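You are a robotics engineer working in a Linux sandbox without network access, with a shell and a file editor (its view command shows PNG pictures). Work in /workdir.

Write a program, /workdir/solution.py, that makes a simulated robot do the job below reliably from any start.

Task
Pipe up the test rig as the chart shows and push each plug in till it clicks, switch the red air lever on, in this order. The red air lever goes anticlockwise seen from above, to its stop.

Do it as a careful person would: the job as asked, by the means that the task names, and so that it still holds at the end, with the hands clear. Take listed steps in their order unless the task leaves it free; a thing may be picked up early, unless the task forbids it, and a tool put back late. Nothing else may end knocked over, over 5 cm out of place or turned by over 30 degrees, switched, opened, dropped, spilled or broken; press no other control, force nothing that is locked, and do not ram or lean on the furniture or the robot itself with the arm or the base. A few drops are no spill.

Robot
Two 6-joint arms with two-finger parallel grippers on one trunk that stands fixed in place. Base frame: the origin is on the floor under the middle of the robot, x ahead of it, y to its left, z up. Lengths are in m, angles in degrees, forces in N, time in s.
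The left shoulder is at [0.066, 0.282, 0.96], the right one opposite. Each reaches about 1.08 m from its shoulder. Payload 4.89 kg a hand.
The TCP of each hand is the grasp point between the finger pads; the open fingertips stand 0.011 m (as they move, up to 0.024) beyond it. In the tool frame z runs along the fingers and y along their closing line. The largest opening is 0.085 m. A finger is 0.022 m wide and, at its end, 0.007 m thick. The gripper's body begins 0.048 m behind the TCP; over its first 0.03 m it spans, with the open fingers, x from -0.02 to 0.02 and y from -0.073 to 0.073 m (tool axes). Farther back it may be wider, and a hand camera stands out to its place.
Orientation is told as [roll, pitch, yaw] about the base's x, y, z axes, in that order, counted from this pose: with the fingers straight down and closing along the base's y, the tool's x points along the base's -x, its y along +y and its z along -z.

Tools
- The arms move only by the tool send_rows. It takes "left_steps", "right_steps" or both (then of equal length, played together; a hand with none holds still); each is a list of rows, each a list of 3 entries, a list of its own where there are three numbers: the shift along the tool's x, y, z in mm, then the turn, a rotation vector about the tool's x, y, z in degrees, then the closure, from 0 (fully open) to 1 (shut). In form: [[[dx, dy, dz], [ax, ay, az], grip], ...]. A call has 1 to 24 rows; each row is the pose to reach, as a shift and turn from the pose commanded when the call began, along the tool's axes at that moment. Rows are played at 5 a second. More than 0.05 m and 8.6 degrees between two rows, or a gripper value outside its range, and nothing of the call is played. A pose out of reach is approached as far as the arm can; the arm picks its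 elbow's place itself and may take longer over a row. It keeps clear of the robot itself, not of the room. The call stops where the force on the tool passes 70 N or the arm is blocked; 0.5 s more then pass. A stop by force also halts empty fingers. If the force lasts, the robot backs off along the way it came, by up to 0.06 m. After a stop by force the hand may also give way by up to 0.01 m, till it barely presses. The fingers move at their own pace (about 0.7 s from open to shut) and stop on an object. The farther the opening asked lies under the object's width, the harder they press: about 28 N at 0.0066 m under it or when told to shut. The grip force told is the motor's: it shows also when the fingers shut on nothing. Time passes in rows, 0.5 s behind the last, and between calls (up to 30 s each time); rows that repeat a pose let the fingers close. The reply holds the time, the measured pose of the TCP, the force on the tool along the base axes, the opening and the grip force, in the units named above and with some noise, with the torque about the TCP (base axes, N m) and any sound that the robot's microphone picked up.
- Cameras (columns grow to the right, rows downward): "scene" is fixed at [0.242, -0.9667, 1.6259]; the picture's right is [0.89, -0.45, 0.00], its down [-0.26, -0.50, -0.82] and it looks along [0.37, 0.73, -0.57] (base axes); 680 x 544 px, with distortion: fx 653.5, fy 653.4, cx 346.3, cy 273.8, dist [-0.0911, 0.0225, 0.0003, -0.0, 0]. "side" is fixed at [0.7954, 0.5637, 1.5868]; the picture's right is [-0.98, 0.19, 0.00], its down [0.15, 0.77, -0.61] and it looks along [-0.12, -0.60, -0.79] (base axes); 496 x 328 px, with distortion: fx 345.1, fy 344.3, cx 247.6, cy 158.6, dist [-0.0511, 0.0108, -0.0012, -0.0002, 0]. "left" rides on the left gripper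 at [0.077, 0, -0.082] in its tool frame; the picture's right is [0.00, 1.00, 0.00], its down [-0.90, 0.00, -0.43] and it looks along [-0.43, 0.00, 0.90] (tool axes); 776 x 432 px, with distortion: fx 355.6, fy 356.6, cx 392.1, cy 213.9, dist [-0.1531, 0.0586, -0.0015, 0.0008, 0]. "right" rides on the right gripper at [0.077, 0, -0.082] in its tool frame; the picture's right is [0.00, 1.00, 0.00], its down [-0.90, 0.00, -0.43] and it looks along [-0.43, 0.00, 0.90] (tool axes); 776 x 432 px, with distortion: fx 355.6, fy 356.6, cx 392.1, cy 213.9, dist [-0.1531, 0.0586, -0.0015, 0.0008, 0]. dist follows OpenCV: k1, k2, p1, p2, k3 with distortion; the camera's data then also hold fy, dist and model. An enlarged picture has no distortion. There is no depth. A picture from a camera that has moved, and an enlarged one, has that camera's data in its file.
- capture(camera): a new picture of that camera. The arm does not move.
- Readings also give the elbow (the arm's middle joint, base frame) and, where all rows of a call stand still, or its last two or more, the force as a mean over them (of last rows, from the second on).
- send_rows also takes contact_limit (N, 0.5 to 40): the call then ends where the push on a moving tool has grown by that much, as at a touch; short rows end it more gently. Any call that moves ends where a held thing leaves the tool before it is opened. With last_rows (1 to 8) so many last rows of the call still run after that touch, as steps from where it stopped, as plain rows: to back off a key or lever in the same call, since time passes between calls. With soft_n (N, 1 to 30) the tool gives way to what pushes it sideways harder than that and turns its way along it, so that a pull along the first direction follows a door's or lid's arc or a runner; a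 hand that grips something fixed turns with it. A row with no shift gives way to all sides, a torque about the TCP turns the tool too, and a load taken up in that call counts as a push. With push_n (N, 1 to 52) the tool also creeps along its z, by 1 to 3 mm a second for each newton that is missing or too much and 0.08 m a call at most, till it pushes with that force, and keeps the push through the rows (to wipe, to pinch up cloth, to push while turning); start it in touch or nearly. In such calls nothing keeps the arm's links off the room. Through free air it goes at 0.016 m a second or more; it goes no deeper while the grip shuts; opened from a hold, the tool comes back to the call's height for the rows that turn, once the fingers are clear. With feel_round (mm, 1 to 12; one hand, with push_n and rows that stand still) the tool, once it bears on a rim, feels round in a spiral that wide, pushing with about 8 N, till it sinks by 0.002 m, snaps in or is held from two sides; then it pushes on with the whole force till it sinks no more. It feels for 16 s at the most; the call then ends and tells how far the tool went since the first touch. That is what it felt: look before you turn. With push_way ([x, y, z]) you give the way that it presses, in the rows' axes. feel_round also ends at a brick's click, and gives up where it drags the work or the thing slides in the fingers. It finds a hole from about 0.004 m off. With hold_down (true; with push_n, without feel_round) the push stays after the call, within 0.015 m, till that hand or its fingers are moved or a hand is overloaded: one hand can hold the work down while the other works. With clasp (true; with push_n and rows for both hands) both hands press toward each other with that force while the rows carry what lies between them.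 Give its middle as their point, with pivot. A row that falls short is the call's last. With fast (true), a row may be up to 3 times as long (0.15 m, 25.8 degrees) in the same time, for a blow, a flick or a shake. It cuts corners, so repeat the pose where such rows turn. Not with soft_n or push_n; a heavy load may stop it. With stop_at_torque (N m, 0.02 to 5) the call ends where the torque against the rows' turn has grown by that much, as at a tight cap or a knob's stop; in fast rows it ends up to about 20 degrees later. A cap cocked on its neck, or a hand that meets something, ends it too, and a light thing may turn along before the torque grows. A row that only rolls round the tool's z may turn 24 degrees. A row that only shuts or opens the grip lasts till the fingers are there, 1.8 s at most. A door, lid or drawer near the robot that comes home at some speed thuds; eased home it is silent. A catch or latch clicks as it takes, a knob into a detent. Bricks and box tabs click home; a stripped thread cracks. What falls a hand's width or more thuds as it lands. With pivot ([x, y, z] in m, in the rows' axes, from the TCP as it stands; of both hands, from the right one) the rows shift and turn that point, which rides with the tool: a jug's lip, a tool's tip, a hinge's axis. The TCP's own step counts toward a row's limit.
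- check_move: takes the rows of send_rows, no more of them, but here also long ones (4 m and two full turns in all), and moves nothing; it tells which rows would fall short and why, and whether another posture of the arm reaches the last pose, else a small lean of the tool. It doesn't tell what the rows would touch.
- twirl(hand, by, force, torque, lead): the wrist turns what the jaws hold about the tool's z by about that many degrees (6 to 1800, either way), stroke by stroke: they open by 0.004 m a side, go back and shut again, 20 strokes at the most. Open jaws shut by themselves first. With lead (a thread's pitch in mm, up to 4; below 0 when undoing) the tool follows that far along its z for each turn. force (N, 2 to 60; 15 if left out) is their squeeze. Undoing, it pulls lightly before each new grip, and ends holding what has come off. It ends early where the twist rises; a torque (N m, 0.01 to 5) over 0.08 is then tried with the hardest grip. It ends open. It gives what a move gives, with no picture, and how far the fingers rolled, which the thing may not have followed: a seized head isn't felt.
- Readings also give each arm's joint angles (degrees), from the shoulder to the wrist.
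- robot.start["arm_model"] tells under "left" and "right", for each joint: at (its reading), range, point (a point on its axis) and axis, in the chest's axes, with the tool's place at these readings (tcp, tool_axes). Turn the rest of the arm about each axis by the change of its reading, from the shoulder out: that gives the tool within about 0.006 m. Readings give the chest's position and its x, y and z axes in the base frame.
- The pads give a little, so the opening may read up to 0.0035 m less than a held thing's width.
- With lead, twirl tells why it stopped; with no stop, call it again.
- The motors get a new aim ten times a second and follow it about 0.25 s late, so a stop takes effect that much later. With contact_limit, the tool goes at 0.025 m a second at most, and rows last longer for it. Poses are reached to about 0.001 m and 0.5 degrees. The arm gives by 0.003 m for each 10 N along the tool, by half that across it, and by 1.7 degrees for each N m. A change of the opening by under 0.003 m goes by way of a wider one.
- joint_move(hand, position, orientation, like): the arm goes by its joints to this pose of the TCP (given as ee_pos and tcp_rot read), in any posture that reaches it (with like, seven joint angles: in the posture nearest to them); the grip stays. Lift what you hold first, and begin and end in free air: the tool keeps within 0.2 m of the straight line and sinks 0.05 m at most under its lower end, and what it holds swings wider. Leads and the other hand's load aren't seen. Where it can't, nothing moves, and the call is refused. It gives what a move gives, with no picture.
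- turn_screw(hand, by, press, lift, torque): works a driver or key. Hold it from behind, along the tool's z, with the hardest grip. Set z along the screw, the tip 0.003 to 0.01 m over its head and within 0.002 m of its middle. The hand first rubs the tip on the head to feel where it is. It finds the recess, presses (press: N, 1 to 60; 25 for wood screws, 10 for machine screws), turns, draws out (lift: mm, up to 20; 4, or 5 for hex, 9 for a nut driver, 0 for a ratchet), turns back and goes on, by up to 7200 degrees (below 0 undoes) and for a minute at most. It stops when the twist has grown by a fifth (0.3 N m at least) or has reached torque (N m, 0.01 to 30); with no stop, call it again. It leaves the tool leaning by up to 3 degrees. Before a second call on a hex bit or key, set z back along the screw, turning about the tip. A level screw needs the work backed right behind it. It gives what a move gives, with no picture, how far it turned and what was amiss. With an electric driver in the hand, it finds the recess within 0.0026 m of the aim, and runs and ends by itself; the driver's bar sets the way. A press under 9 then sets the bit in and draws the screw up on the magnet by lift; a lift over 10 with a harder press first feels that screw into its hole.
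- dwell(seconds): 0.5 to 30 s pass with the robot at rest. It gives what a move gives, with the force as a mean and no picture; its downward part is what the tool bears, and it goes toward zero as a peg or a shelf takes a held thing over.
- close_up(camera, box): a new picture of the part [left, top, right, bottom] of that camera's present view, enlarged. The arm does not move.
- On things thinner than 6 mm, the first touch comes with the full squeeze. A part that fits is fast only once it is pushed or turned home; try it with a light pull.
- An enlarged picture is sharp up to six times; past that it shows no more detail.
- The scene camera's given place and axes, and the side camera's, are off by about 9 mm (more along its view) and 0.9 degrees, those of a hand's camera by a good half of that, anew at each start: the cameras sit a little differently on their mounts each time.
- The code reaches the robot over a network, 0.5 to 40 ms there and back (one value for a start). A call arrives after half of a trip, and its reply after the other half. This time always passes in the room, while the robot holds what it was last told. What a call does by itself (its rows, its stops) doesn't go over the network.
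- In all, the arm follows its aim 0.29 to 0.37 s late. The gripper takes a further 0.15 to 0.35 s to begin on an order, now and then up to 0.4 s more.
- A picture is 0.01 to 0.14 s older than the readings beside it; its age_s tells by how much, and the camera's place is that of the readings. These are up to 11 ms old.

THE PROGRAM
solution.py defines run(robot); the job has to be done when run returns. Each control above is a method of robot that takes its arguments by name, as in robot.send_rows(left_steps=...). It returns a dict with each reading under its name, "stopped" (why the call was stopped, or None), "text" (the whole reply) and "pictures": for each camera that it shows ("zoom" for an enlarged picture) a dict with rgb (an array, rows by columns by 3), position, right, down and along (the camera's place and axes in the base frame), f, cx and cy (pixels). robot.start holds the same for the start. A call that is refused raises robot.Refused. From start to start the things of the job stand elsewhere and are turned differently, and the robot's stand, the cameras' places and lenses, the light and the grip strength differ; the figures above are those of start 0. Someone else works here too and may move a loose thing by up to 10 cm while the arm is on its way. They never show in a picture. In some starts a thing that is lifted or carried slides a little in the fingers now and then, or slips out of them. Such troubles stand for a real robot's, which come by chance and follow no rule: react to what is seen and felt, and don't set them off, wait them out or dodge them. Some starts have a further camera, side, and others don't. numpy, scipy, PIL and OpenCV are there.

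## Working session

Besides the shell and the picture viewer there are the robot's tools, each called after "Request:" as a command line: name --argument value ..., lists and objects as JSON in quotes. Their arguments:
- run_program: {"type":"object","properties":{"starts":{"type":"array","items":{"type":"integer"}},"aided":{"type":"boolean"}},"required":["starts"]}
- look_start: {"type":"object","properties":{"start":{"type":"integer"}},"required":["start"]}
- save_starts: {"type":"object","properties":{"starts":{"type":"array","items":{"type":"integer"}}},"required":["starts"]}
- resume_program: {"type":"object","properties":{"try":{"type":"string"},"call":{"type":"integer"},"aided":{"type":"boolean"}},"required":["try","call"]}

Start 0 reads:
t: 0.0
left_ee_pos: [0.5825, 0.3083, 1.1277]
left_tcp_rot: [0.0, 0.0, 0.0]
left_contact_force: [0.1, 0.4, -1.3]
left_ft_torque: [0.01, 0.0, 0.03]
left_gripper_width: 0.085
left_gripper_force: 0.0
left_joint angles: [-2.5, 3.4, 0.0, 88.7, 92.1, 90.0, -2.5]
left_elbow: [0.0836, 0.4169, 1.3811]
right_ee_pos: [0.535, -0.1661, 1.1135]
right_tcp_rot: [0.1, -0.1, 0.0]
right_contact_force: [0.3, 0.3, -0.4]
right_ft_torque: [0.02, -0.01, 0.02]
right_gripper_width: 0.0852
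right_gripper_force: 0.1
right_joint angles: [13.7, 4.1, 0.0, 90.1, 94.2, 89.9, 13.7]
right_elbow: [0.0873, -0.4049, 1.3846]
chest position: [-0.0, 0.0, 0.9601]
chest axes: [[1.0, 0.0, 0.0], [0.0, 1.0, 0.0], [0.0, 0.0, 1.0]]
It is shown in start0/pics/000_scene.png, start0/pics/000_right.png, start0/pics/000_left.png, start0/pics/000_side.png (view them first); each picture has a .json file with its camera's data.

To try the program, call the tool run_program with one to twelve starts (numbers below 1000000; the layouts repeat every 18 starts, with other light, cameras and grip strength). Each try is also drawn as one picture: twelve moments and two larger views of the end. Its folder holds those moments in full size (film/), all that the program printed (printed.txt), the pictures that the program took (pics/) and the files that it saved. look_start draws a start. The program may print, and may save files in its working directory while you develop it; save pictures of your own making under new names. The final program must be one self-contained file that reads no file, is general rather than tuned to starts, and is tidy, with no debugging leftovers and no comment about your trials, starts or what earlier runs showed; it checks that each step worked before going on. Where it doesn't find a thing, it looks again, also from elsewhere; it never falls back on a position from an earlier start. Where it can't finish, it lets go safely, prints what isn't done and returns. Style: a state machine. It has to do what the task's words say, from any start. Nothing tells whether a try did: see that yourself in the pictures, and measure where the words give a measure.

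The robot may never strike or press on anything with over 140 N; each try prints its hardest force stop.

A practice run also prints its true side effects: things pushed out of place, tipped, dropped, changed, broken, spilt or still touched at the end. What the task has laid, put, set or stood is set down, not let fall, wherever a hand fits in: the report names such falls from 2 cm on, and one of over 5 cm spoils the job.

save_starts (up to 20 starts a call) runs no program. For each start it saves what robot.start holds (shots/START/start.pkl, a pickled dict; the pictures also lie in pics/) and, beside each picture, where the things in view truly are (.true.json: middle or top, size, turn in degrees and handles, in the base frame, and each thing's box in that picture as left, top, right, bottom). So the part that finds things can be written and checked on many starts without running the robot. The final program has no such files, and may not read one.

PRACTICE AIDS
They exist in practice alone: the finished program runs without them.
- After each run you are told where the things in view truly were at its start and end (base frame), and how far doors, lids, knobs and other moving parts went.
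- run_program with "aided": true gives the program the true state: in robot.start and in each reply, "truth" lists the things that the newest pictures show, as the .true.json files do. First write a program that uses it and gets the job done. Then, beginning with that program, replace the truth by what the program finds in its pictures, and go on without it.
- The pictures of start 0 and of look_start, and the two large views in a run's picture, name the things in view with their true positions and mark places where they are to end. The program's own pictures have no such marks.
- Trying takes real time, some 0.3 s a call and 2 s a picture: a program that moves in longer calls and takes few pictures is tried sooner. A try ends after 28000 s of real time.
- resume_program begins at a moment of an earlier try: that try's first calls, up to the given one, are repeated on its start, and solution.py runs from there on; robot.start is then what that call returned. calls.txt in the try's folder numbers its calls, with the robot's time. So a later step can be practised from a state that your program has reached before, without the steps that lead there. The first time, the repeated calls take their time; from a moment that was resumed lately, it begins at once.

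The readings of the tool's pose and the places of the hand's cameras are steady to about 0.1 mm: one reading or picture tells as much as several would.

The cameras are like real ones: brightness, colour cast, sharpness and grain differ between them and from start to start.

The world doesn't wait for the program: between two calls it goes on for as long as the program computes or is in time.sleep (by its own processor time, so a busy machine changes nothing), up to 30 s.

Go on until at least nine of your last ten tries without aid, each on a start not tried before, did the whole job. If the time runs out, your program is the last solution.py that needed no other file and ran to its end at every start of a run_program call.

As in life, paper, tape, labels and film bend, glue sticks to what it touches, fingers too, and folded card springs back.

```bash
cd /workdir; ls -laR . | head -50; for f in start0/pics/*.json; do echo $f; cat $f; echo; done; nproc; free -g; python3 -V
```

```text
.:
total 16
drwxr-xr-x  4 agent agent 4096 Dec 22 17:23 .
drwxr-xr-x 22 root  root  4096 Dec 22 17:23 ..
drwxr-xr-x  2 agent agent 4096 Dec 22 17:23 pics
drwxr-xr-x  3 agent agent 4096 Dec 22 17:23 start0

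./pics:
total 8
drwxr-xr-x 2 agent agent 4096 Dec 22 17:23 .
drwxr-xr-x 4 agent agent 4096 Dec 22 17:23 ..

./start0:
total 12
drwxr-xr-x 3 agent agent 4096 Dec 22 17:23 .
drwxr-xr-x 4 agent agent 4096 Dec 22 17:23 ..
drwxr-xr-x 2 agent agent 4096 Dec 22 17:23 pics

./start0/pics:
total 1432
drwxr-xr-x 2 agent agent   4096 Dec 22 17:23 .
drwxr-xr-x 3 agent agent   4096 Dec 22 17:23 ..
-rw-r--r-- 1 agent agent    274 Jan  1  1970 000_left.json
-rw-r--r-- 1 agent agent 376812 Jan  1  1970 000_left.png
-rw-r--r-- 1 agent agent    274 Jan  1  1970 000_right.json
-rw-r--r-- 1 agent agent 378273 Jan  1  1970 000_right.png
-rw-r--r-- 1 agent agent    274 Jan  1  1970 000_scene.json
-rw-r--r-- 1 agent agent 448588 Jan  1  1970 000_scene.png
-rw-r--r-- 1 agent agent    277 Jan  1  1970 000_side.json
-rw-r--r-- 1 agent agent 230106 Jan  1  1970 000_side.png
start0/pics/000_left.json
{"position": [0.5067, 0.3086, 1.2097], "right": [0.0004, 1.0, 0.0005], "down": [0.9021, -0.0006, 0.4316], "along": [0.4316, 0.0002, -0.9021], "f": 355.6, "cx": 392.1, "cy": 213.9, "fy": 356.6, "dist": [-0.1531, 0.0586, -0.0015, 0.0008, 0], "model": "radial", "age_s": 0.027}
start0/pics/000_right.json
{"position": [0.4579, -0.1661, 1.195], "right": [0.0009, 1.0, 0.0018], "down": [0.9018, -0.0016, 0.4321], "along": [0.4321, 0.0013, -0.9018], "f": 355.6, "cx": 392.1, "cy": 213.9, "fy": 356.6, "dist": [-0.1531, 0.0586, -0.0015, 0.0008, 0], "model": "radial", "age_s": 0.039}
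start0/pics/000_scene.json
{"position": [0.242, -0.9667, 1.6259], "right": [0.8909, -0.4541, 0.0], "down": [-0.2572, -0.5045, -0.8242], "along": [0.3743, 0.7343, -0.5662], "f": 653.5, "cx": 346.3, "cy": 273.8, "fy": 653.4, "dist": [-0.0911, 0.0225, 0.0003, -0.0, 0], "model": "radial", "age_s": 0.082}
start0/pics/000_side.json
{"position": [0.7954, 0.5637, 1.5868], "right": [-0.9811, 0.1934, 0.0], "down": [0.1527, 0.7748, -0.6135], "along": [-0.1187, -0.6019, -0.7897], "f": 345.1, "cx": 247.6, "cy": 158.6, "fy": 344.3, "dist": [-0.0511, 0.0108, -0.0012, -0.0002, 0], "model": "radial", "age_s": 0.07}
2
               total        used        free      shared  buff/cache   available
Mem:               3           0           3           0           0           3
Swap:              0           0           0
Python 3.13.15
```

View /workdir/start0/pics/000_scene.png

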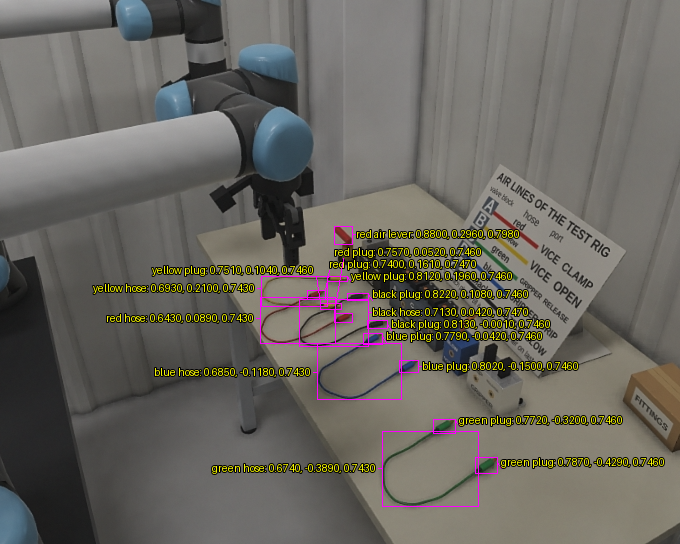

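View /workdir/start0/pics/000_right.png

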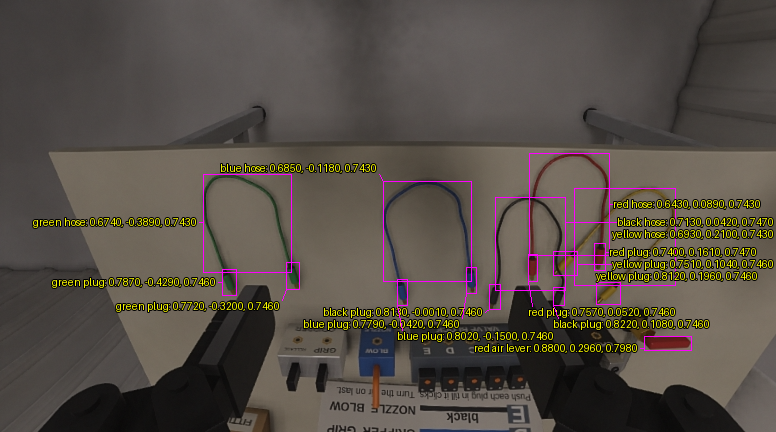

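View /workdir/start0/pics/000_left.png

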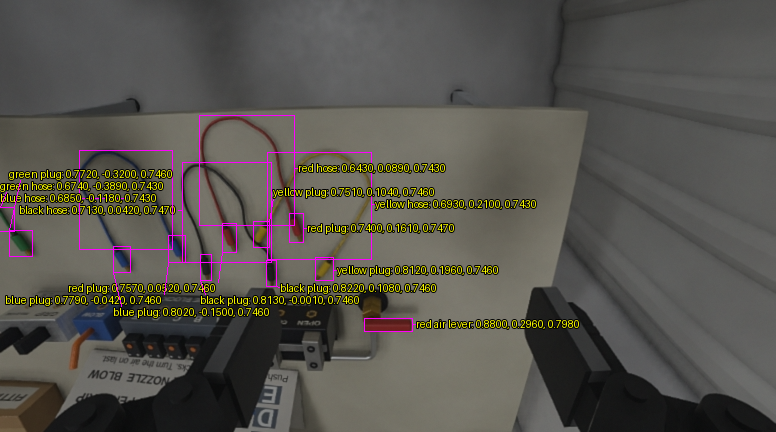

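View /workdir/start0/pics/000_side.png

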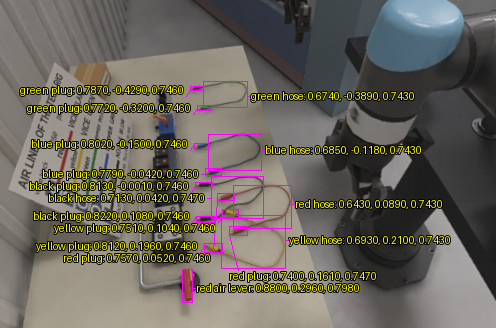

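Request:
save_starts --starts '[0,1,2,3,4,5,6,7,8,9,10,11,12,13,14,15,16,17]'

```text
shots/0: start.pkl, pics/000_scene.true.json, pics/000_right.true.json, pics/000_left.true.json, pics/000_side.true.json
shots/1: start.pkl, pics/000_scene.true.json, pics/000_right.true.json, pics/000_left.true.json, pics/000_side.true.json
shots/2: start.pkl, pics/000_scene.true.json, pics/000_right.true.json, pics/000_left.true.json, pics/000_side.true.json
shots/3: start.pkl, pics/000_scene.true.json, pics/000_right.true.json, pics/000_left.true.json, pics/000_side.true.json
shots/4: start.pkl, pics/000_scene.true.json, pics/000_right.true.json, pics/000_left.true.json, pics/000_side.true.json
shots/5: start.pkl, pics/000_scene.true.json, pics/000_right.true.json, pics/000_left.true.json, pics/000_side.true.json
shots/6: start.pkl, pics/000_scene.true.json, pics/000_right.true.json, pics/000_left.true.json, pics/000_side.true.json
shots/7: start.pkl, pics/000_scene.true.json, pics/000_right.true.json, pics/000_left.true.json, pics/000_side.true.json
shots/8: start.pkl, pics/000_scene.true.json, pics/000_right.true.json, pics/000_left.true.json, pics/000_side.true.json
shots/9: start.pkl, pics/000_scene.true.json, pics/000_right.true.json, pics/000_left.true.json, pics/000_side.true.json
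shots/10: start.pkl, pics/000_scene.true.json, pics/000_right.true.json, pics/000_left.true.json, pics/000_side.true.json
shots/11: start.pkl, pics/000_scene.true.json, pics/000_right.true.json, pics/000_left.true.json, pics/000_side.true.json
shots/12: start.pkl, pics/000_scene.true.json, pics/000_right.true.json, pics/000_left.true.json, pics/000_side.true.json
shots/13: start.pkl, pics/000_scene.true.json, pics/000_right.true.json, pics/000_left.true.json, pics/000_side.true.json
shots/14: start.pkl, pics/000_scene.true.json, pics/000_right.true.json, pics/000_left.true.json, pics/000_side.true.json
shots/15: start.pkl, pics/000_scene.true.json, pics/000_right.true.json, pics/000_left.true.json, pics/000_side.true.json
shots/16: start.pkl, pics/000_scene.true.json, pics/000_right.true.json, pics/000_left.true.json, pics/000_side.true.json
shots/17: start.pkl, pics/000_scene.true.json, pics/000_right.true.json, pics/000_left.true.json, pics/000_side.true.json
```

```bash
cd /workdir; ls -R shots/0; cat shots/0/pics/000_right.true.json; python3 -c "
import pickle
d=pickle.load(open('shots/0/start.pkl','rb'))
for k,v in d.items():
    if k=='pictures':
        for c,p in v.items(): print(c,{a:(b if a!='rgb' else b.shape) for a,b in p.items()})
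    else: print(k,':',v)
"; pip list 2>/dev/null; fc-list | head -30
```

```text
shots/0:
pics
start.pkl

shots/0/pics:
000_left.json
000_left.png
000_left.true.json
000_right.json
000_right.png
000_right.true.json
000_scene.json
000_scene.png
000_scene.true.json
000_side.json
000_side.png
000_side.true.json
{"time_s": 0.0, "things": [{"name": "yellow hose", "centre": [0.693, 0.21, 0.743], "corners": [[0.672, 0.27, 0.742], [0.63, 0.206, 0.742], [0.733, 0.117, 0.746], [0.794, 0.208, 0.746]], "top_z": 0.746, "box": [574, 188, 675, 285]}, {"name": "yellow plug", "centre": [0.812, 0.196, 0.746], "size": [0.013, 0.013, 0.048], "yaw": -124.0, "tilt": 90, "foot_top_z": [0.74, 0.753], "box": [596, 282, 620, 304]}, {"name": "yellow plug", "centre": [0.751, 0.104, 0.746], "size": [0.013, 0.013, 0.048], "yaw": -124.0, "tilt": 90, "foot_top_z": [0.74, 0.753], "box": [553, 251, 577, 275]}, {"name": "red hose", "centre": [0.643, 0.089, 0.743], "corners": [[0.718, 0.157, 0.747], [0.598, 0.128, 0.742], [0.596, 0.046, 0.742], [0.736, 0.049, 0.746]], "top_z": 0.747, "box": [529, 153, 609, 255]}, {"name": "red plug", "centre": [0.74, 0.161, 0.747], "size": [0.013, 0.013, 0.048], "yaw": -80.0, "tilt": 89, "foot_top_z": [0.74, 0.754], "box": [594, 243, 605, 270]}, {"name": "red plug", "centre": [0.757, 0.052, 0.746], "size": [0.013, 0.013, 0.048], "yaw": -81.0, "tilt": 90, "foot_top_z": [0.74, 0.753], "box": [528, 254, 537, 281]}, {"name": "black hose", "centre": [0.713, 0.042, 0.747], "corners": [[0.8, 0.11, 0.746], [0.651, 0.051, 0.747], [0.66, -0.001, 0.743], [0.791, 0.001, 0.746]], "top_z": 0.753, "box": [495, 197, 565, 290]}, {"name": "black plug", "centre": [0.822, 0.108, 0.746], "size": [0.013, 0.013, 0.048], "yaw": -95.0, "tilt": 90, "foot_top_z": [0.74, 0.753], "box": [553, 287, 564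, 305]}, {"name": "black plug", "centre": [0.813, -0.001, 0.746], "size": [0.013, 0.013, 0.048], "yaw": -95.0, "tilt": 90, "foot_top_z": [0.74, 0.753], "box": [489, 284, 500, 309]}, {"name": "blue hose", "centre": [0.685, -0.118, 0.743], "corners": [[0.757, -0.047, 0.746], [0.629, -0.092, 0.742], [0.653, -0.171, 0.742], [0.78, -0.155, 0.746]], "top_z": 0.746, "box": [383, 181, 471, 281]}, {"name": "blue plug", "centre": [0.779, -0.042, 0.746], "size": [0.013, 0.013, 0.048], "yaw": -78.0, "tilt": 90, "foot_top_z": [0.74, 0.753], "box": [466, 267, 476, 293]}, {"name": "blue plug", "centre": [0.802, -0.15, 0.746], "size": [0.013, 0.013, 0.048], "yaw": -78.0, "tilt": 90, "foot_top_z": [0.74, 0.753], "box": [397, 279, 407, 305]}, {"name": "green hose", "centre": [0.674, -0.389, 0.743], "corners": [[0.75, -0.323, 0.746], [0.629, -0.349, 0.742], [0.625, -0.431, 0.742], [0.766, -0.432, 0.746]], "top_z": 0.746, "box": [203, 174, 291, 272]}, {"name": "green plug", "centre": [0.772, -0.32, 0.746], "size": [0.013, 0.013, 0.048], "yaw": -82.0, "tilt": 90, "foot_top_z": [0.74, 0.753], "box": [286, 262, 299, 289]}, {"name": "green plug", "centre": [0.787, -0.429, 0.746], "size": [0.013, 0.013, 0.048], "yaw": -82.0, "tilt": 90, "foot_top_z": [0.74, 0.753], "box": [222, 269, 236, 295]}, {"name": "red air lever", "centre": [0.88, 0.296, 0.798], "handles": [[0.88, 0.312, 0.798]], "moves": "turns", "axis": [0.0, 0.0, 1.0], "pivot": [0.88, 0.27, 0.79], "now": 0.0, "shut_open": [0.0, 90.0], "box": [644, 336, 691, 350]}]}stopped : None
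text : t: 0.0
left_ee_pos: [0.5825, 0.3083, 1.1277]
left_tcp_rot: [0.0, 0.0, 0.0]
left_contact_force: [0.1, 0.4, -1.3]
left_ft_torque: [0.01, 0.0, 0.03]
left_gripper_width: 0.085
left_gripper_force: 0.0
left_joint angles: [-2.5, 3.4, 0.0, 88.7, 92.1, 90.0, -2.5]
left_elbow: [0.0836, 0.4169, 1.3811]
right_ee_pos: [0.535, -0.1661, 1.1135]
right_tcp_rot: [0.1, -0.1, 0.0]
right_contact_force: [0.3, 0.3, -0.4]
right_ft_torque: [0.02, -0.01, 0.02]
right_gripper_width: 0.0852
right_gripper_force: 0.1
right_joint angles: [13.7, 4.1, 0.0, 90.1, 94.2, 89.9, 13.7]
right_elbow: [0.0873, -0.4049, 1.3846]
chest position: [-0.0, 0.0, 0.9601]
chest axes: [[1.0, 0.0, 0.0], [0.0, 1.0, 0.0], [0.0, 0.0, 1.0]]
t : 0.0
left_ee_pos : [0.5825, 0.3083, 1.1277]
left_tcp_rot : [0.0, 0.0, 0.0]
left_contact_force : [0.1, 0.4, -1.3]
left_ft_torque : [0.01, 0.0, 0.03]
left_gripper_width : 0.085
left_gripper_force : 0.0
left_joint angles : [-2.5, 3.4, 0.0, 88.7, 92.1, 90.0, -2.5]
left_elbow : [0.0836, 0.4169, 1.3811]
right_ee_pos : [0.535, -0.1661, 1.1135]
right_tcp_rot : [0.1, -0.1, 0.0]
right_contact_force : [0.3, 0.3, -0.4]
right_ft_torque : [0.02, -0.01, 0.02]
right_gripper_width : 0.0852
right_gripper_force : 0.1
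right_joint angles : [13.7, 4.1, 0.0, 90.1, 94.2, 89.9, 13.7]
right_elbow : [0.0873, -0.4049, 1.3846]
chest position : [-0.0, 0.0, 0.9601]
chest axes : [[1.0, 0.0, 0.0], [0.0, 1.0, 0.0], [0.0, 0.0, 1.0]]
scene {'position': array([ 0.242 , -0.9667,  1.6259]), 'right': array([ 0.8909, -0.4541,  0.    ]), 'down': array([-0.2572, -0.5045, -0.8242]), 'along': array([ 0.3743,  0.7343, -0.5662]), 'f': 653.5, 'cx': 346.3, 'cy': 273.8, 'fy': 653.4, 'dist': array([-0.0911,  0.0225,  0.0003, -0.    ,  0.    ]), 'model': 'radial', 'age_s': 0.082, 'rgb': (544, 680, 3)}
right {'position': array([ 0.4579, -0.1661,  1.195 ]), 'right': array([9.0e-04, 1.0e+00, 1.8e-03]), 'down': array([ 0.9018, -0.0016,  0.4321]), 'along': array([ 0.4321,  0.0013, -0.9018]), 'f': 355.6, 'cx': 392.1, 'cy': 213.9, 'fy': 356.6, 'dist': array([-0.1531,  0.0586, -0.0015,  0.0008,  0.    ]), 'model': 'radial', 'age_s': 0.039, 'rgb': (432, 776, 3)}
left {'position': array([0.5067, 0.3086, 1.2097]), 'right': array([4.e-04, 1.e+00, 5.e-04]), 'down': array([ 9.021e-01, -6.000e-04,  4.316e-01]), 'along': array([ 4.316e-01,  2.000e-04, -9.021e-01]), 'f': 355.6, 'cx': 392.1, 'cy': 213.9, 'fy': 356.6, 'dist': array([-0.1531,  0.0586, -0.0015,  0.0008,  0.    ]), 'model': 'radial', 'age_s': 0.027, 'rgb': (432, 776, 3)}
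side {'position': array([0.7954, 0.5637, 1.5868]), 'right': array([-0.9811,  0.1934,  0.    ]), 'down': array([ 0.1527,  0.7748, -0.6135]), 'along': array([-0.1187, -0.6019, -0.7897]), 'f': 345.1, 'cx': 247.6, 'cy': 158.6, 'fy': 344.3, 'dist': array([-0.0511,  0.0108, -0.0012, -0.0002,  0.    ]), 'model': 'radial', 'age_s': 0.07, 'rgb': (328, 496, 3)}
arm_model : {'left': {'at': [-2.47, 3.44, 0.0, 88.69, 92.15, 89.98, -2.46], 'range': [[-170.0, 170.0], [-95.0, 112.0], [0.0, 0.0], [2.0, 164.0], [-66.0, 273.0], [-170.0, 170.0], [-175.0, 175.0]], 'point': [[0.06, 0.42, 0.0], [0.0659, 0.2821, 0.0], [0.0659, 0.2821, 0.0], [0.0858, 0.4141, 0.4242], [0.4772, 0.431, 0.4096], [0.4826, 0.3041, 0.4096], [0.5826, 0.3084, 0.3097]], 'axis': [[0.0, 0.0, -1.0], [-0.0431, 0.9991, 0.0], [0.0, 0.0, 0.0], [-0.0431, 0.9991, 0.0], [0.0431, -0.9991, 0.0], [0.9991, 0.0431, 0.0002], [-0.0002, 0.0003, 1.0]], 'slides': [False, False, False, False, False, False, False], 'tcp': [0.5826, 0.3083, 0.1676], 'tool_axes': [[-1.0, -0.0002, -0.0002], [-0.0002, 1.0, -0.0003], [0.0002, -0.0003, -1.0]]}, 'right': {'at': [13.67, 4.1, 0.0, 90.07, 94.25, 89.94, 13.7], 'range': [[-170.0, 170.0], [-95.0, 112.0], [0.0, 0.0], [2.0, 164.0], [-66.0, 273.0], [-170.0, 170.0], [-175.0, 175.0]], 'point': [[0.06, -0.42, 0.0], [0.0274, -0.2859, 0.0], [0.0274, -0.2859, 0.0], [0.0879, -0.406, 0.4239], [0.4678, -0.3136, 0.3954], [0.4378, -0.1902, 0.3954], [0.535, -0.1664, 0.2955]], 'axis': [[0.0, 0.0, 1.0], [-0.2364, 0.9717, 0.0], [0.0, 0.0, 0.0], [-0.2364, 0.9717, 0.0], [0.2364, -0.9717, 0.0], [-0.9717, -0.2364, -0.0013], [0.001, 0.0013, -1.0]], 'slides': [False, False, False, False, False, False, False], 'tcp': [0.5352, -0.1662, 0.1535], 'tool_axes': [[-1.0, 0.0004, -0.001], [0.0004, 1.0, 0.0013], [0.001, 0.0013, -1.0]]}}bash: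 fc-list: command not found
```

View /workdir/tmp/scene0.png

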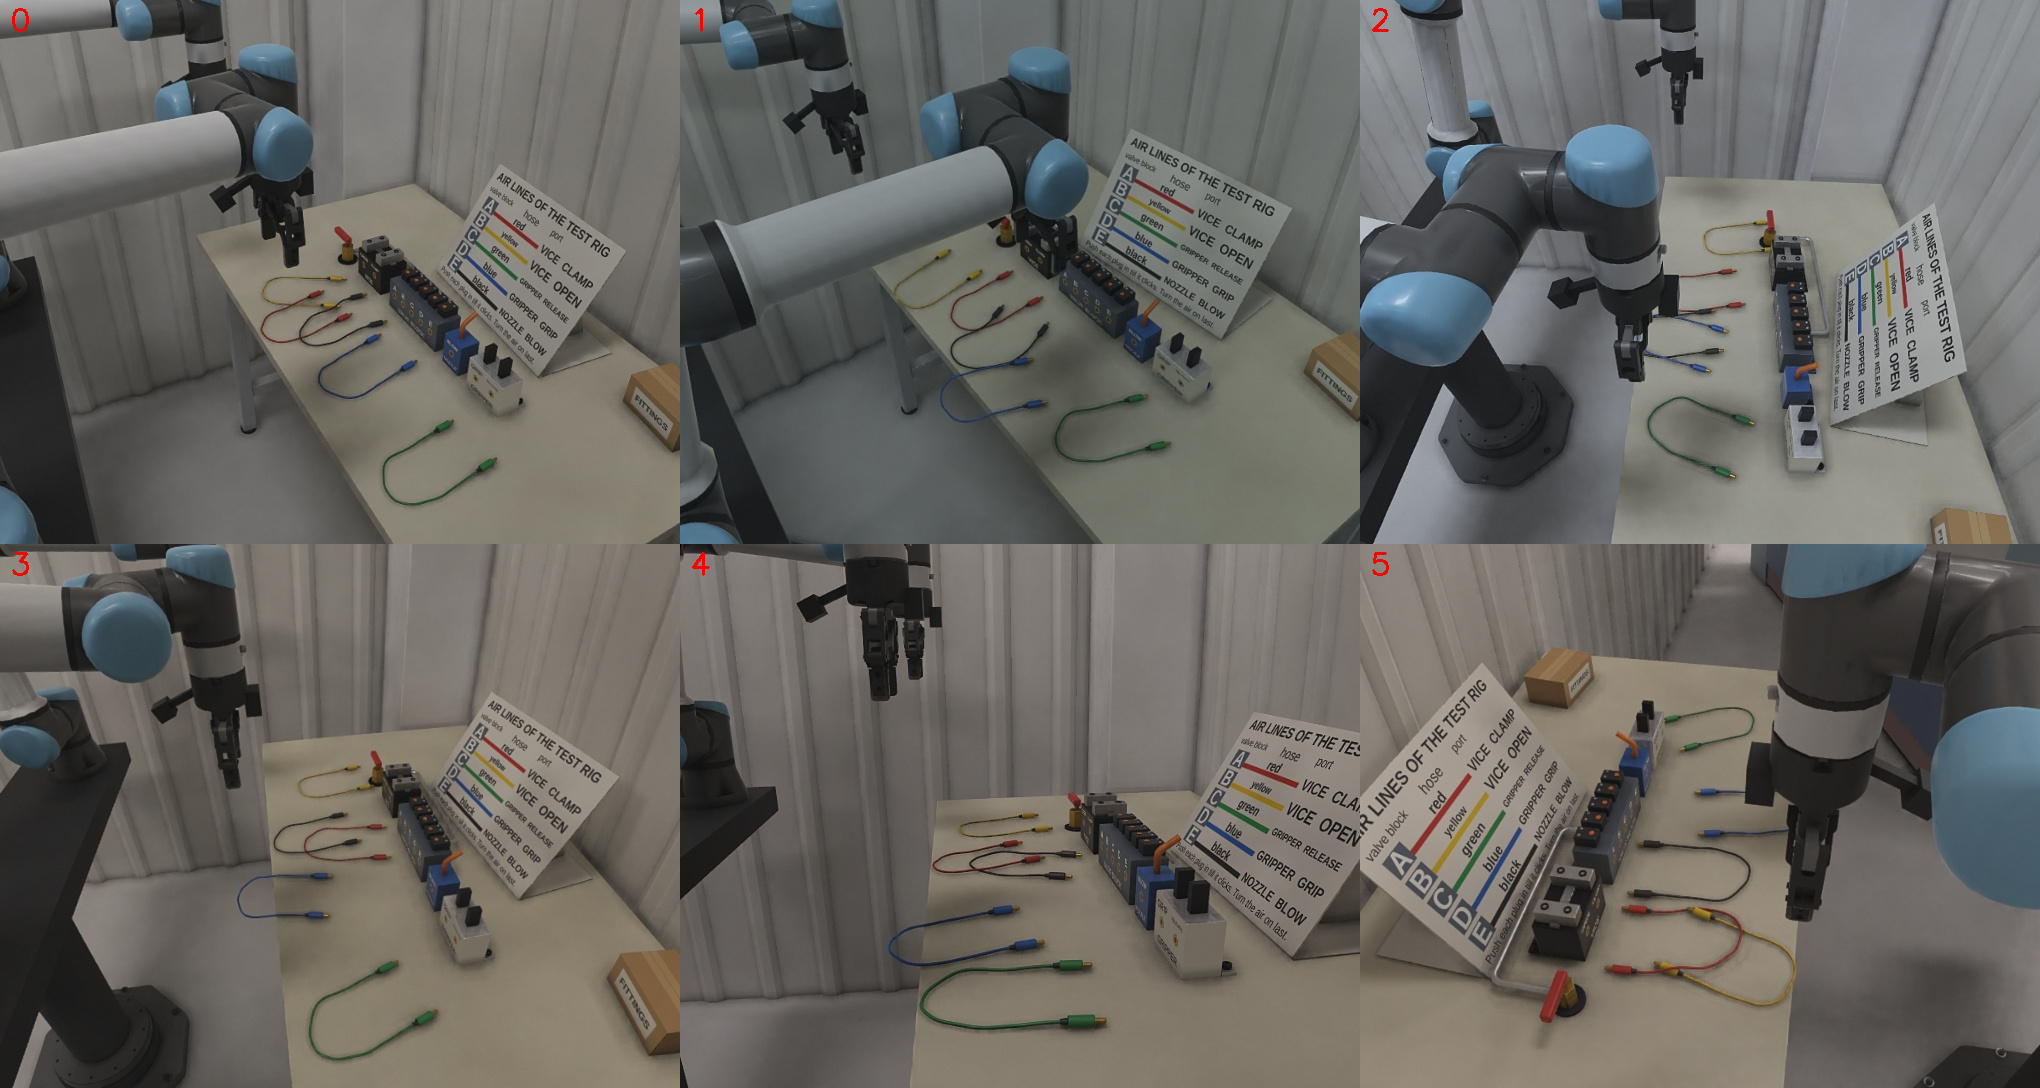

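View /workdir/tmp/scene1.png

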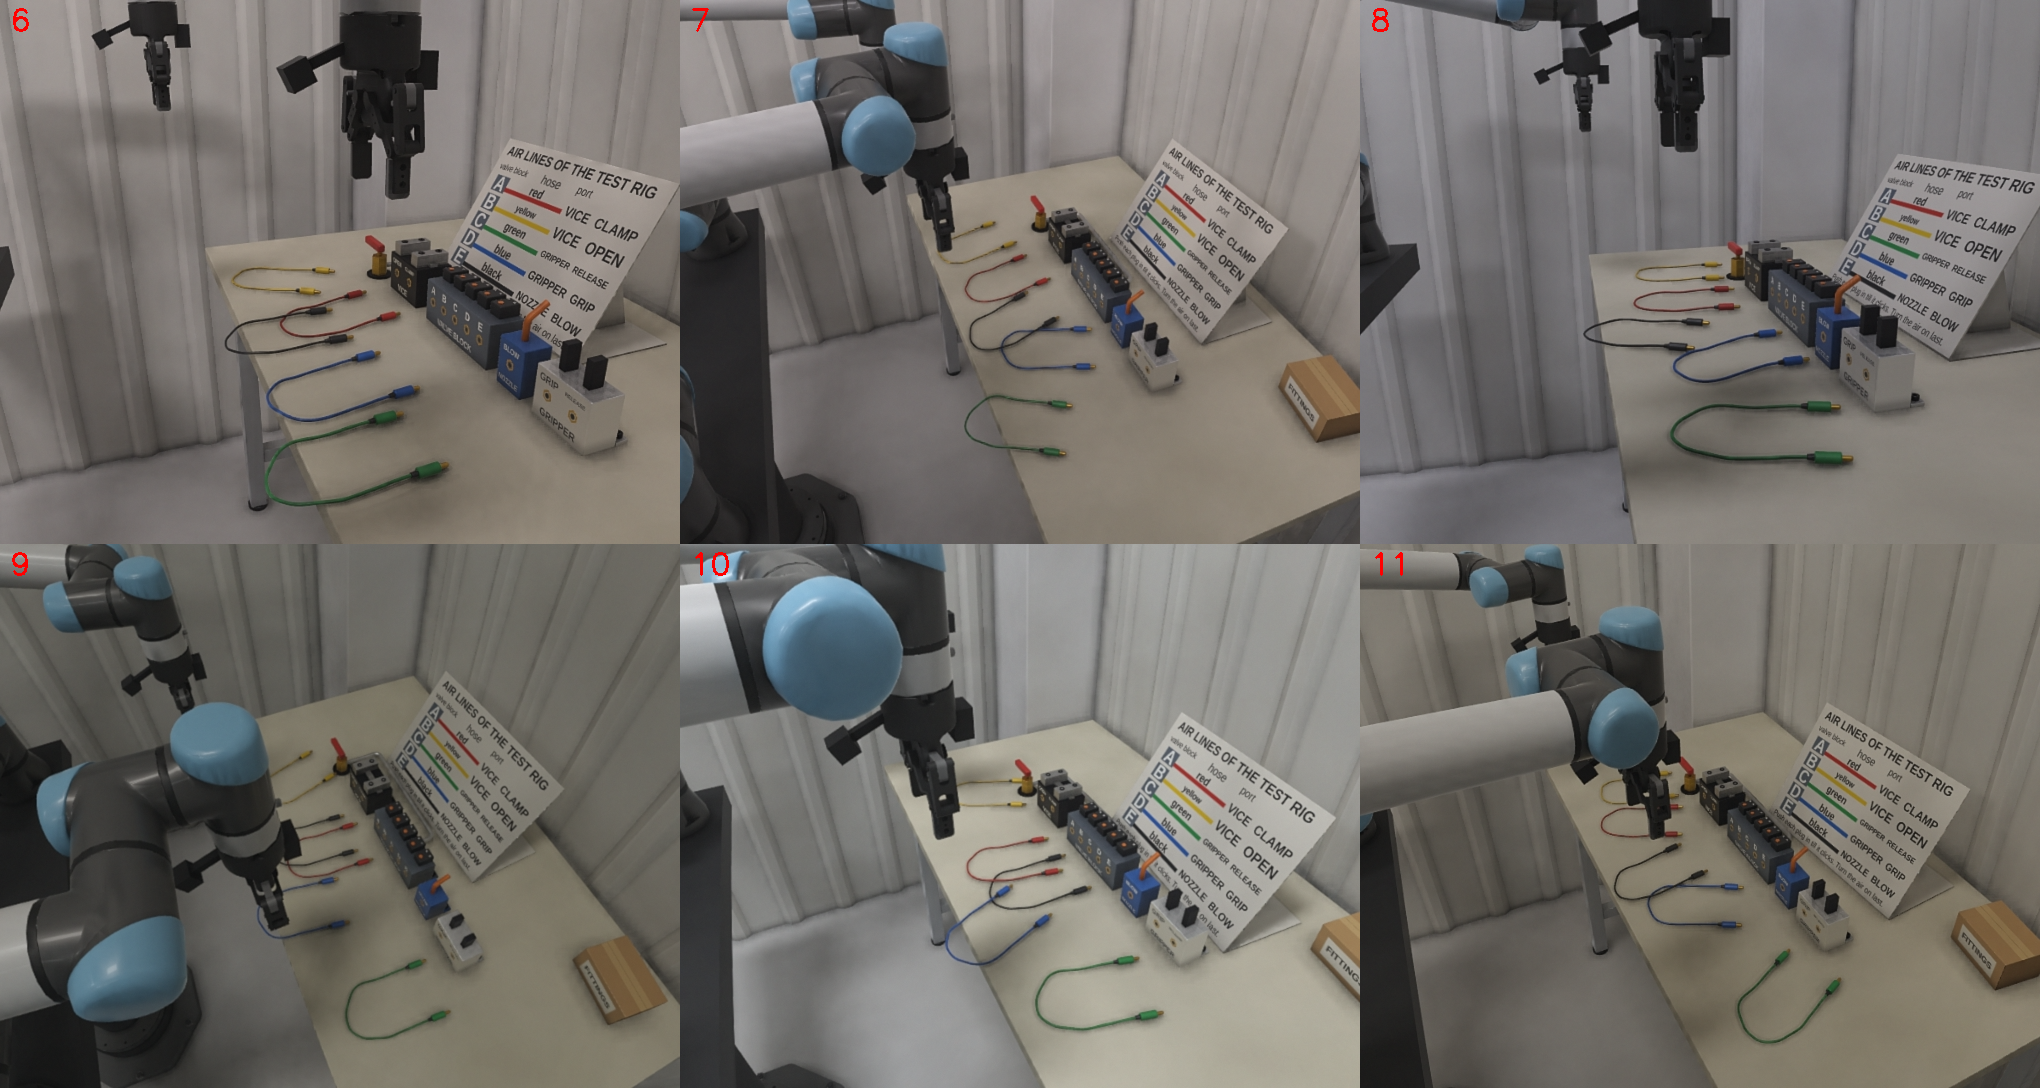

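View /workdir/tmp/scene2.png

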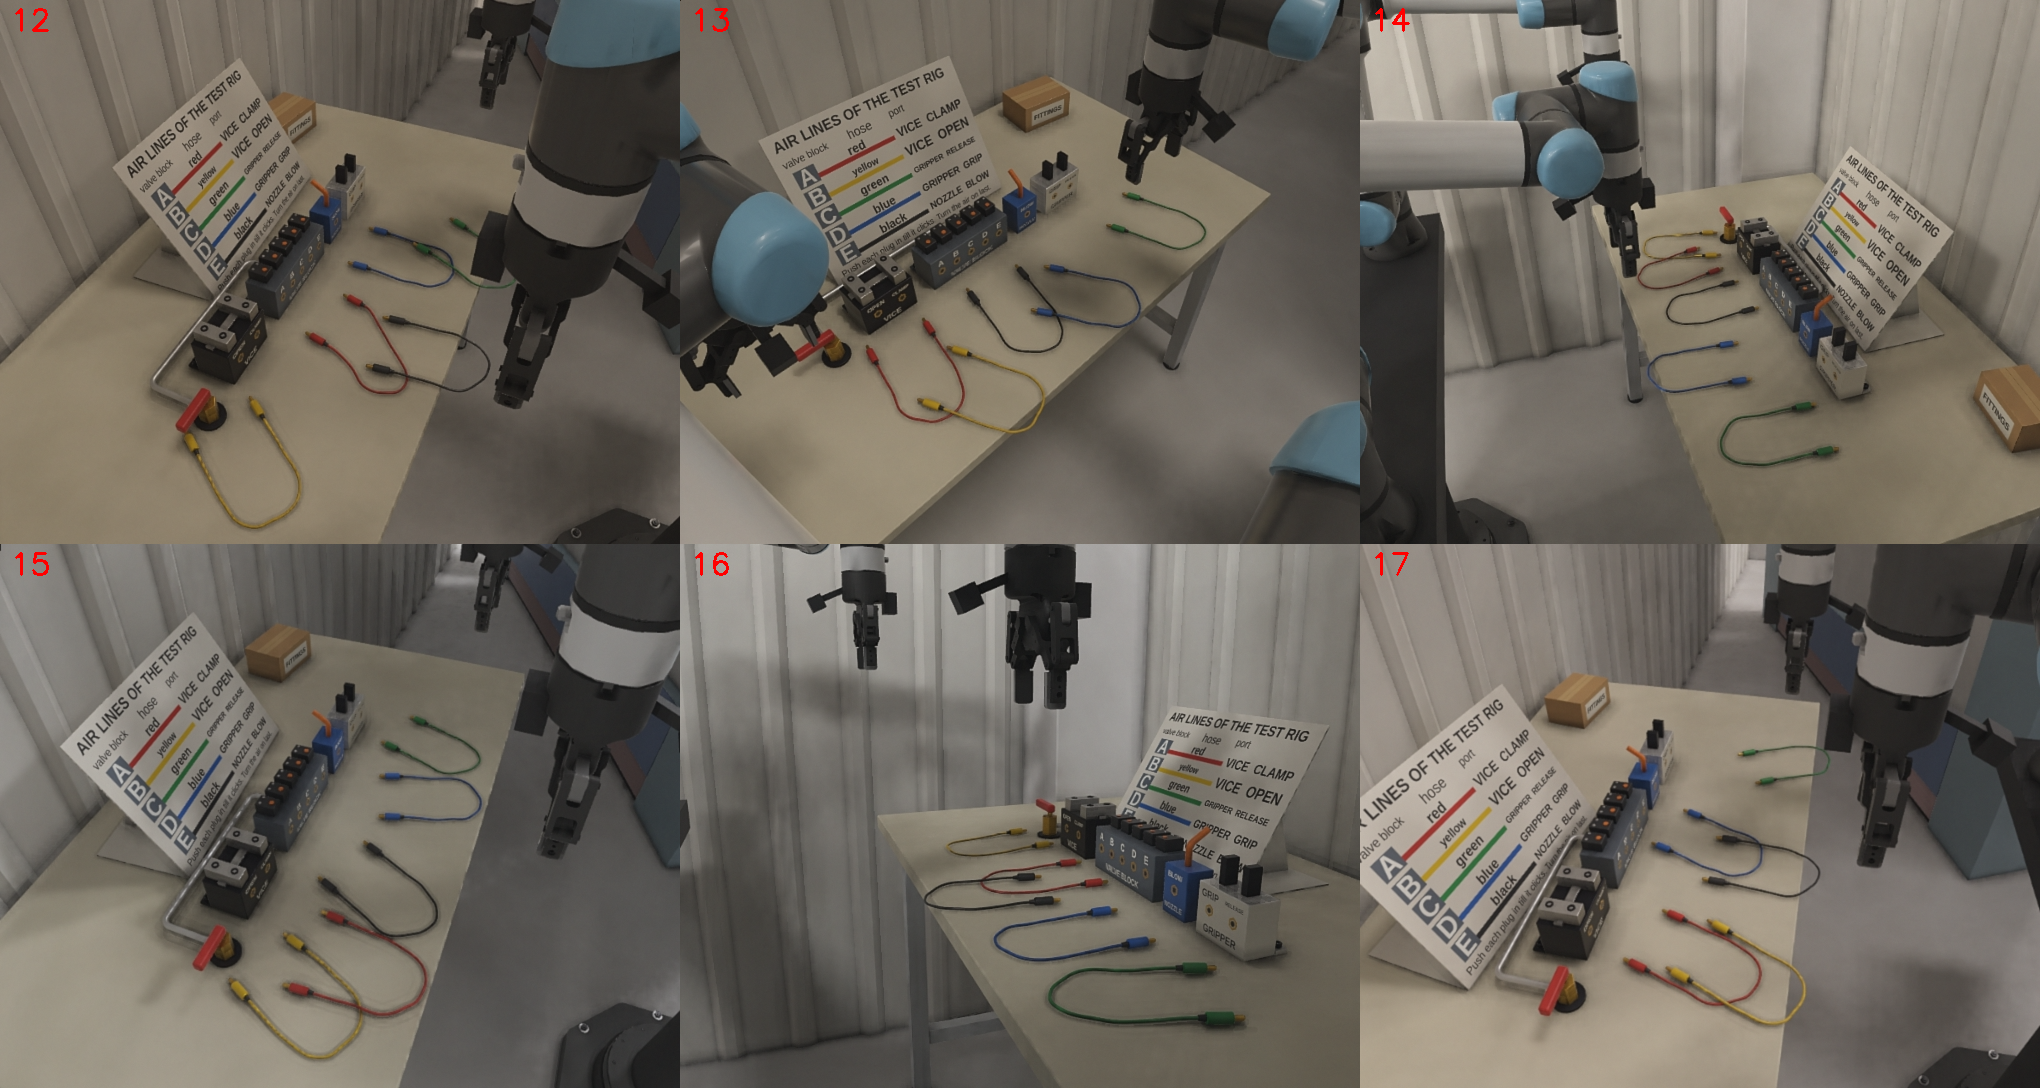

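```bash
cd /workdir; cat > tmp/tr.py <<'E'
import json,glob
for s in range(18):
    th={}
    for f in glob.glob(f'shots/{s}/pics/*.true.json'):
        for t in json.load(open(f))['things']:
            th[(t['name'],tuple(t['centre']))]=t
    print('start',s)
    for k in sorted(th):
        t=th[k]
        if 'plug' in t['name']: print('   ',t['name'][:3],t['centre'],round(t['yaw']+90),t['tilt'],end='')
        elif 'hose' in t['name']: pass
        else: print('\n   ',t['name'],t.get('pivot'),t.get('handles'),t['centre'],end='\n')
    print()
E
python3 tmp/tr.py
```

```text
start 0
    bla [0.813, -0.001, 0.746] -5 90    bla [0.822, 0.108, 0.746] -5 90    blu [0.779, -0.042, 0.746] 12 90    blu [0.802, -0.15, 0.746] 12 90    gre [0.772, -0.32, 0.746] 8 90    gre [0.787, -0.429, 0.746] 8 90
    red air lever [0.88, 0.27, 0.79] [[0.88, 0.312, 0.798]] [0.88, 0.296, 0.798]
    red [0.74, 0.161, 0.747] 10 89    red [0.757, 0.052, 0.746] 9 90    yel [0.751, 0.104, 0.746] -34 90    yel [0.812, 0.196, 0.746] -34 90
start 1
    bla [0.723, -0.031, 0.746] 25 90    bla [0.77, -0.131, 0.746] 25 90    blu [0.643, -0.278, 0.746] -21 90    blu [0.683, -0.176, 0.746] -21 90    gre [0.764, -0.481, 0.746] -21 90    gre [0.805, -0.378, 0.746] -21 90
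    red air lever [0.88, 0.17, 0.79] [[0.88, 0.212, 0.798]] [0.88, 0.196, 0.798]
    red [0.802, 0.06, 0.746] 2 90    red [0.806, -0.05, 0.746] 2 90    yel [0.725, 0.21, 0.746] 11 90    yel [0.746, 0.102, 0.746] 11 90
start 2
    bla [0.715, -0.029, 0.747] 13 88    bla [0.734, -0.139, 0.746] 9 90    blu [0.707, -0.183, 0.746] -16 90    blu [0.745, -0.078, 0.746] -19 90    gre [0.758, -0.399, 0.746] -21 90    gre [0.796, -0.296, 0.746] -21 90
    red air lever [0.88, 0.22, 0.79] [[0.88, 0.262, 0.798]] [0.88, 0.246, 0.798]
    red [0.766, 0.101, 0.746] 10 90    red [0.786, -0.007, 0.746] 10 90    yel [0.864, 0.296, 0.746] 9 90    yel [0.881, 0.187, 0.746] 9 90
start 3
    bla [0.745, 0.126, 0.746] 7 90    bla [0.758, 0.018, 0.746] 7 90    blu [0.649, -0.187, 0.746] -13 90    blu [0.673, -0.08, 0.746] -13 90    gre [0.752, -0.327, 0.746] 19 90    gre [0.787, -0.431, 0.746] 19 90
    red air lever [0.88, 0.27, 0.79] [[0.88, 0.312, 0.798]] [0.88, 0.296, 0.798]
    red [0.81, -0.046, 0.746] -9 90    red [0.827, 0.062, 0.746] -10 90    yel [0.824, 0.348, 0.746] 7 90    yel [0.838, 0.238, 0.746] 7 90
start 4
    bla [0.788, -0.015, 0.746] -16 90    bla [0.828, 0.087, 0.746] -20 90    blu [0.685, -0.136, 0.746] 11 90    blu [0.706, -0.243, 0.746] 11 90    gre [0.743, -0.411, 0.746] -6 90    gre [0.754, -0.301, 0.746] -6 90
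    red air lever [0.88, 0.27, 0.79] [[0.88, 0.312, 0.798]] [0.88, 0.296, 0.798]
    red [0.726, 0.166, 0.746] 15 90    red [0.758, 0.072, 0.746] 18 90    yel [0.786, 0.362, 0.746] 8 90    yel [0.802, 0.253, 0.746] 8 90
start 5
    bla [0.823, -0.031, 0.746] 6 90    bla [0.834, -0.141, 0.746] 6 90    blu [0.735, -0.184, 0.746] 13 90    blu [0.761, -0.291, 0.746] 13 90    gre [0.818, -0.423, 0.746] 34 90    gre [0.88, -0.514, 0.746] 34 90
    red air lever [0.88, 0.17, 0.79] [[0.88, 0.212, 0.798]] [0.88, 0.196, 0.798]
    red [0.819, 0.111, 0.746] 2 90    red [0.823, 0.001, 0.746] 2 90    yel [0.721, -0.009, 0.746] -15 90    yel [0.75, 0.098, 0.746] -15 90
start 6
    bla [0.706, 0.024, 0.746] -1 90    bla [0.708, 0.134, 0.747] -3 89    blu [0.725, -0.042, 0.746] 6 90    blu [0.737, -0.152, 0.746] 6 90    gre [0.69, -0.197, 0.746] 3 90    gre [0.695, -0.306, 0.746] 3 90
    red air lever [0.88, 0.27, 0.79] [[0.88, 0.312, 0.798]] [0.88, 0.296, 0.798]
    red [0.793, 0.181, 0.746] 10 90    red [0.813, 0.072, 0.746] 10 90    yel [0.716, 0.224, 0.746] -33 90    yel [0.776, 0.316, 0.746] -33 90
start 7
    bla [0.728, 0.013, 0.746] 19 90    bla [0.764, -0.091, 0.746] 18 90    blu [0.777, -0.24, 0.746] -21 90    blu [0.816, -0.137, 0.746] -21 90    gre [0.64, -0.407, 0.746] -30 90    gre [0.694, -0.312, 0.746] -30 90
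    red air lever [0.88, 0.27, 0.79] [[0.88, 0.312, 0.798]] [0.88, 0.296, 0.798]
    red [0.775, 0.153, 0.746] 11 90    red [0.796, 0.045, 0.746] 11 90    yel [0.747, 0.324, 0.746] 12 90    yel [0.771, 0.216, 0.746] 12 90
start 8
    bla [0.682, -0.097, 0.746] -25 90    bla [0.729, 0.002, 0.746] -25 90    blu [0.831, -0.078, 0.746] 1 90    blu [0.832, -0.188, 0.746] 1 90    gre [0.78, -0.427, 0.746] -19 90    gre [0.815, -0.323, 0.746] -19 90
    red air lever [0.88, 0.27, 0.79] [[0.88, 0.312, 0.798]] [0.88, 0.296, 0.798]
    red [0.801, 0.066, 0.746] -10 90    red [0.82, 0.174, 0.746] -10 90    yel [0.821, 0.258, 0.746] -12 90    yel [0.844, 0.365, 0.746] -12 90
start 9
    bla [0.788, -0.091, 0.746] -6 90    bla [0.798, 0.018, 0.746] -5 90    blu [0.696, -0.251, 0.746] -10 90    blu [0.715, -0.143, 0.746] -10 90    gre [0.802, -0.506, 0.746] -3 90    gre [0.808, -0.396, 0.746] -3 90
    red air lever [0.88, 0.17, 0.79] [[0.88, 0.212, 0.798]] [0.88, 0.196, 0.798]
    red [0.811, -0.129, 0.746] -4 90    red [0.819, -0.019, 0.746] -4 90    yel [0.805, 0.256, 0.746] 16 90    yel [0.835, 0.15, 0.746] 16 90
start 10
    bla [0.816, -0.109, 0.746] -3 90    bla [0.818, 0.001, 0.746] -4 90    blu [0.675, -0.044, 0.746] 19 90    blu [0.71, -0.148, 0.746] 19 90    gre [0.77, -0.4, 0.746] -15 90    gre [0.799, -0.294, 0.746] -15 90
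    red air lever [0.88, 0.27, 0.79] [[0.88, 0.312, 0.798]] [0.88, 0.296, 0.798]
    red [0.79, -0.036, 0.746] -12 90    red [0.813, 0.072, 0.746] -12 90    yel [0.828, 0.221, 0.746] -26 90    yel [0.877, 0.319, 0.746] -26 90
start 11
    bla [0.741, 0.114, 0.746] 10 90    bla [0.755, 0.005, 0.747] 9 89    blu [0.747, -0.157, 0.746] -29 90    blu [0.802, -0.062, 0.746] -30 90    gre [0.796, -0.274, 0.746] 24 90    gre [0.842, -0.375, 0.746] 24 90
    red air lever [0.88, 0.32, 0.79] [[0.88, 0.362, 0.798]] [0.88, 0.346, 0.798]
    red [0.76, 0.159, 0.746] -25 90    red [0.807, 0.259, 0.746] -25 90    yel [0.816, 0.306, 0.746] -14 90    yel [0.843, 0.413, 0.746] -14 90
start 12
    bla [0.671, 0.084, 0.747] 7 90    bla [0.684, -0.025, 0.746] 7 90    blu [0.796, -0.124, 0.746] 1 90    blu [0.798, -0.234, 0.746] 1 90    gre [0.655, -0.322, 0.746] -24 90    gre [0.7, -0.22, 0.747] -21 89
    red air lever [0.88, 0.27, 0.79] [[0.88, 0.312, 0.798]] [0.88, 0.296, 0.798]
    red [0.77, -0.038, 0.746] -12 90    red [0.793, 0.069, 0.746] -12 90    yel [0.82, 0.23, 0.746] -33 90    yel [0.879, 0.322, 0.746] -33 90
start 13
    bla [0.789, -0.093, 0.746] -11 90    bla [0.81, 0.015, 0.746] -11 90    blu [0.692, -0.054, 0.746] 32 90    blu [0.751, -0.147, 0.746] 32 90    gre [0.739, -0.321, 0.746] 22 90    gre [0.78, -0.423, 0.746] 22 90
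    red air lever [0.88, 0.27, 0.79] [[0.88, 0.312, 0.798]] [0.88, 0.296, 0.798]
    red [0.811, 0.118, 0.746] -11 90    red [0.833, 0.226, 0.746] -11 90    yel [0.688, 0.211, 0.746] 25 90    yel [0.735, 0.111, 0.746] 25 90
start 14
    bla [0.807, 0.073, 0.746] 3 90    bla [0.813, -0.037, 0.746] 3 90    blu [0.714, -0.241, 0.746] -7 90    blu [0.728, -0.132, 0.746] -7 90    gre [0.792, -0.451, 0.746] -5 90    gre [0.803, -0.342, 0.746] -5 90
    red air lever [0.88, 0.27, 0.79] [[0.88, 0.312, 0.798]] [0.88, 0.296, 0.798]
    red [0.768, 0.241, 0.747] 13 89    red [0.791, 0.133, 0.746] 12 90    yel [0.807, 0.201, 0.746] -14 90    yel [0.835, 0.308, 0.746] -15 90
start 15
    bla [0.735, 0.048, 0.746] -24 90    bla [0.779, 0.148, 0.746] -24 90    blu [0.729, -0.037, 0.746] 18 90    blu [0.764, -0.142, 0.746] 18 90    gre [0.762, -0.335, 0.746] -17 90    gre [0.794, -0.23, 0.746] -17 90
    red air lever [0.88, 0.32, 0.79] [[0.88, 0.362, 0.798]] [0.88, 0.346, 0.798]
    red [0.745, 0.203, 0.746] -5 90    red [0.749, 0.337, 0.746] 4 90    yel [0.786, 0.267, 0.746] -17 90    yel [0.829, 0.369, 0.746] -25 90
start 16
    bla [0.721, -0.136, 0.746] -8 90    bla [0.735, -0.026, 0.747] -9 89    blu [0.776, -0.312, 0.746] -3 90    blu [0.781, -0.202, 0.746] -3 90    gre [0.762, -0.499, 0.746] -22 90    gre [0.803, -0.397, 0.746] -22 90
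    red air lever [0.88, 0.22, 0.79] [[0.88, 0.262, 0.798]] [0.88, 0.246, 0.798]
    red [0.826, -0.089, 0.746] -3 90    red [0.832, 0.021, 0.746] -3 90    yel [0.819, 0.252, 0.746] 7 90    yel [0.832, 0.143, 0.746] 7 90
start 17
    bla [0.711, -0.153, 0.747] -2 89    bla [0.715, -0.043, 0.746] -2 90    blu [0.79, -0.211, 0.746] -19 90    blu [0.826, -0.107, 0.746] -19 90    gre [0.665, -0.345, 0.746] 29 90    gre [0.718, -0.442, 0.746] 29 90
    red air lever [0.88, 0.22, 0.79] [[0.88, 0.262, 0.798]] [0.88, 0.246, 0.798]
    red [0.765, 0.045, 0.746] -17 90    red [0.798, 0.15, 0.746] -17 90    yel [0.689, 0.053, 0.746] -23 90    yel [0.731, 0.153, 0.747] -22 89
```

```bash
cd /workdir; cat > tmp/mont2.py <<'E'
import pickle, numpy as np, cv2,sys
def load(s): return pickle.load(open(f'/workdir/shots/{s}/start.pkl','rb'))
ims=[]
for s in [0,4,12,15]:
    d=load(s)
    ims.append(np.hstack([d['pictures'][c]['rgb'][:,:,::-1] for c in ('right','left')]))
cv2.imwrite('/workdir/tmp/hand.png',np.vstack(ims))
E
python3 tmp/mont2.py
```

```text
(no output)
```

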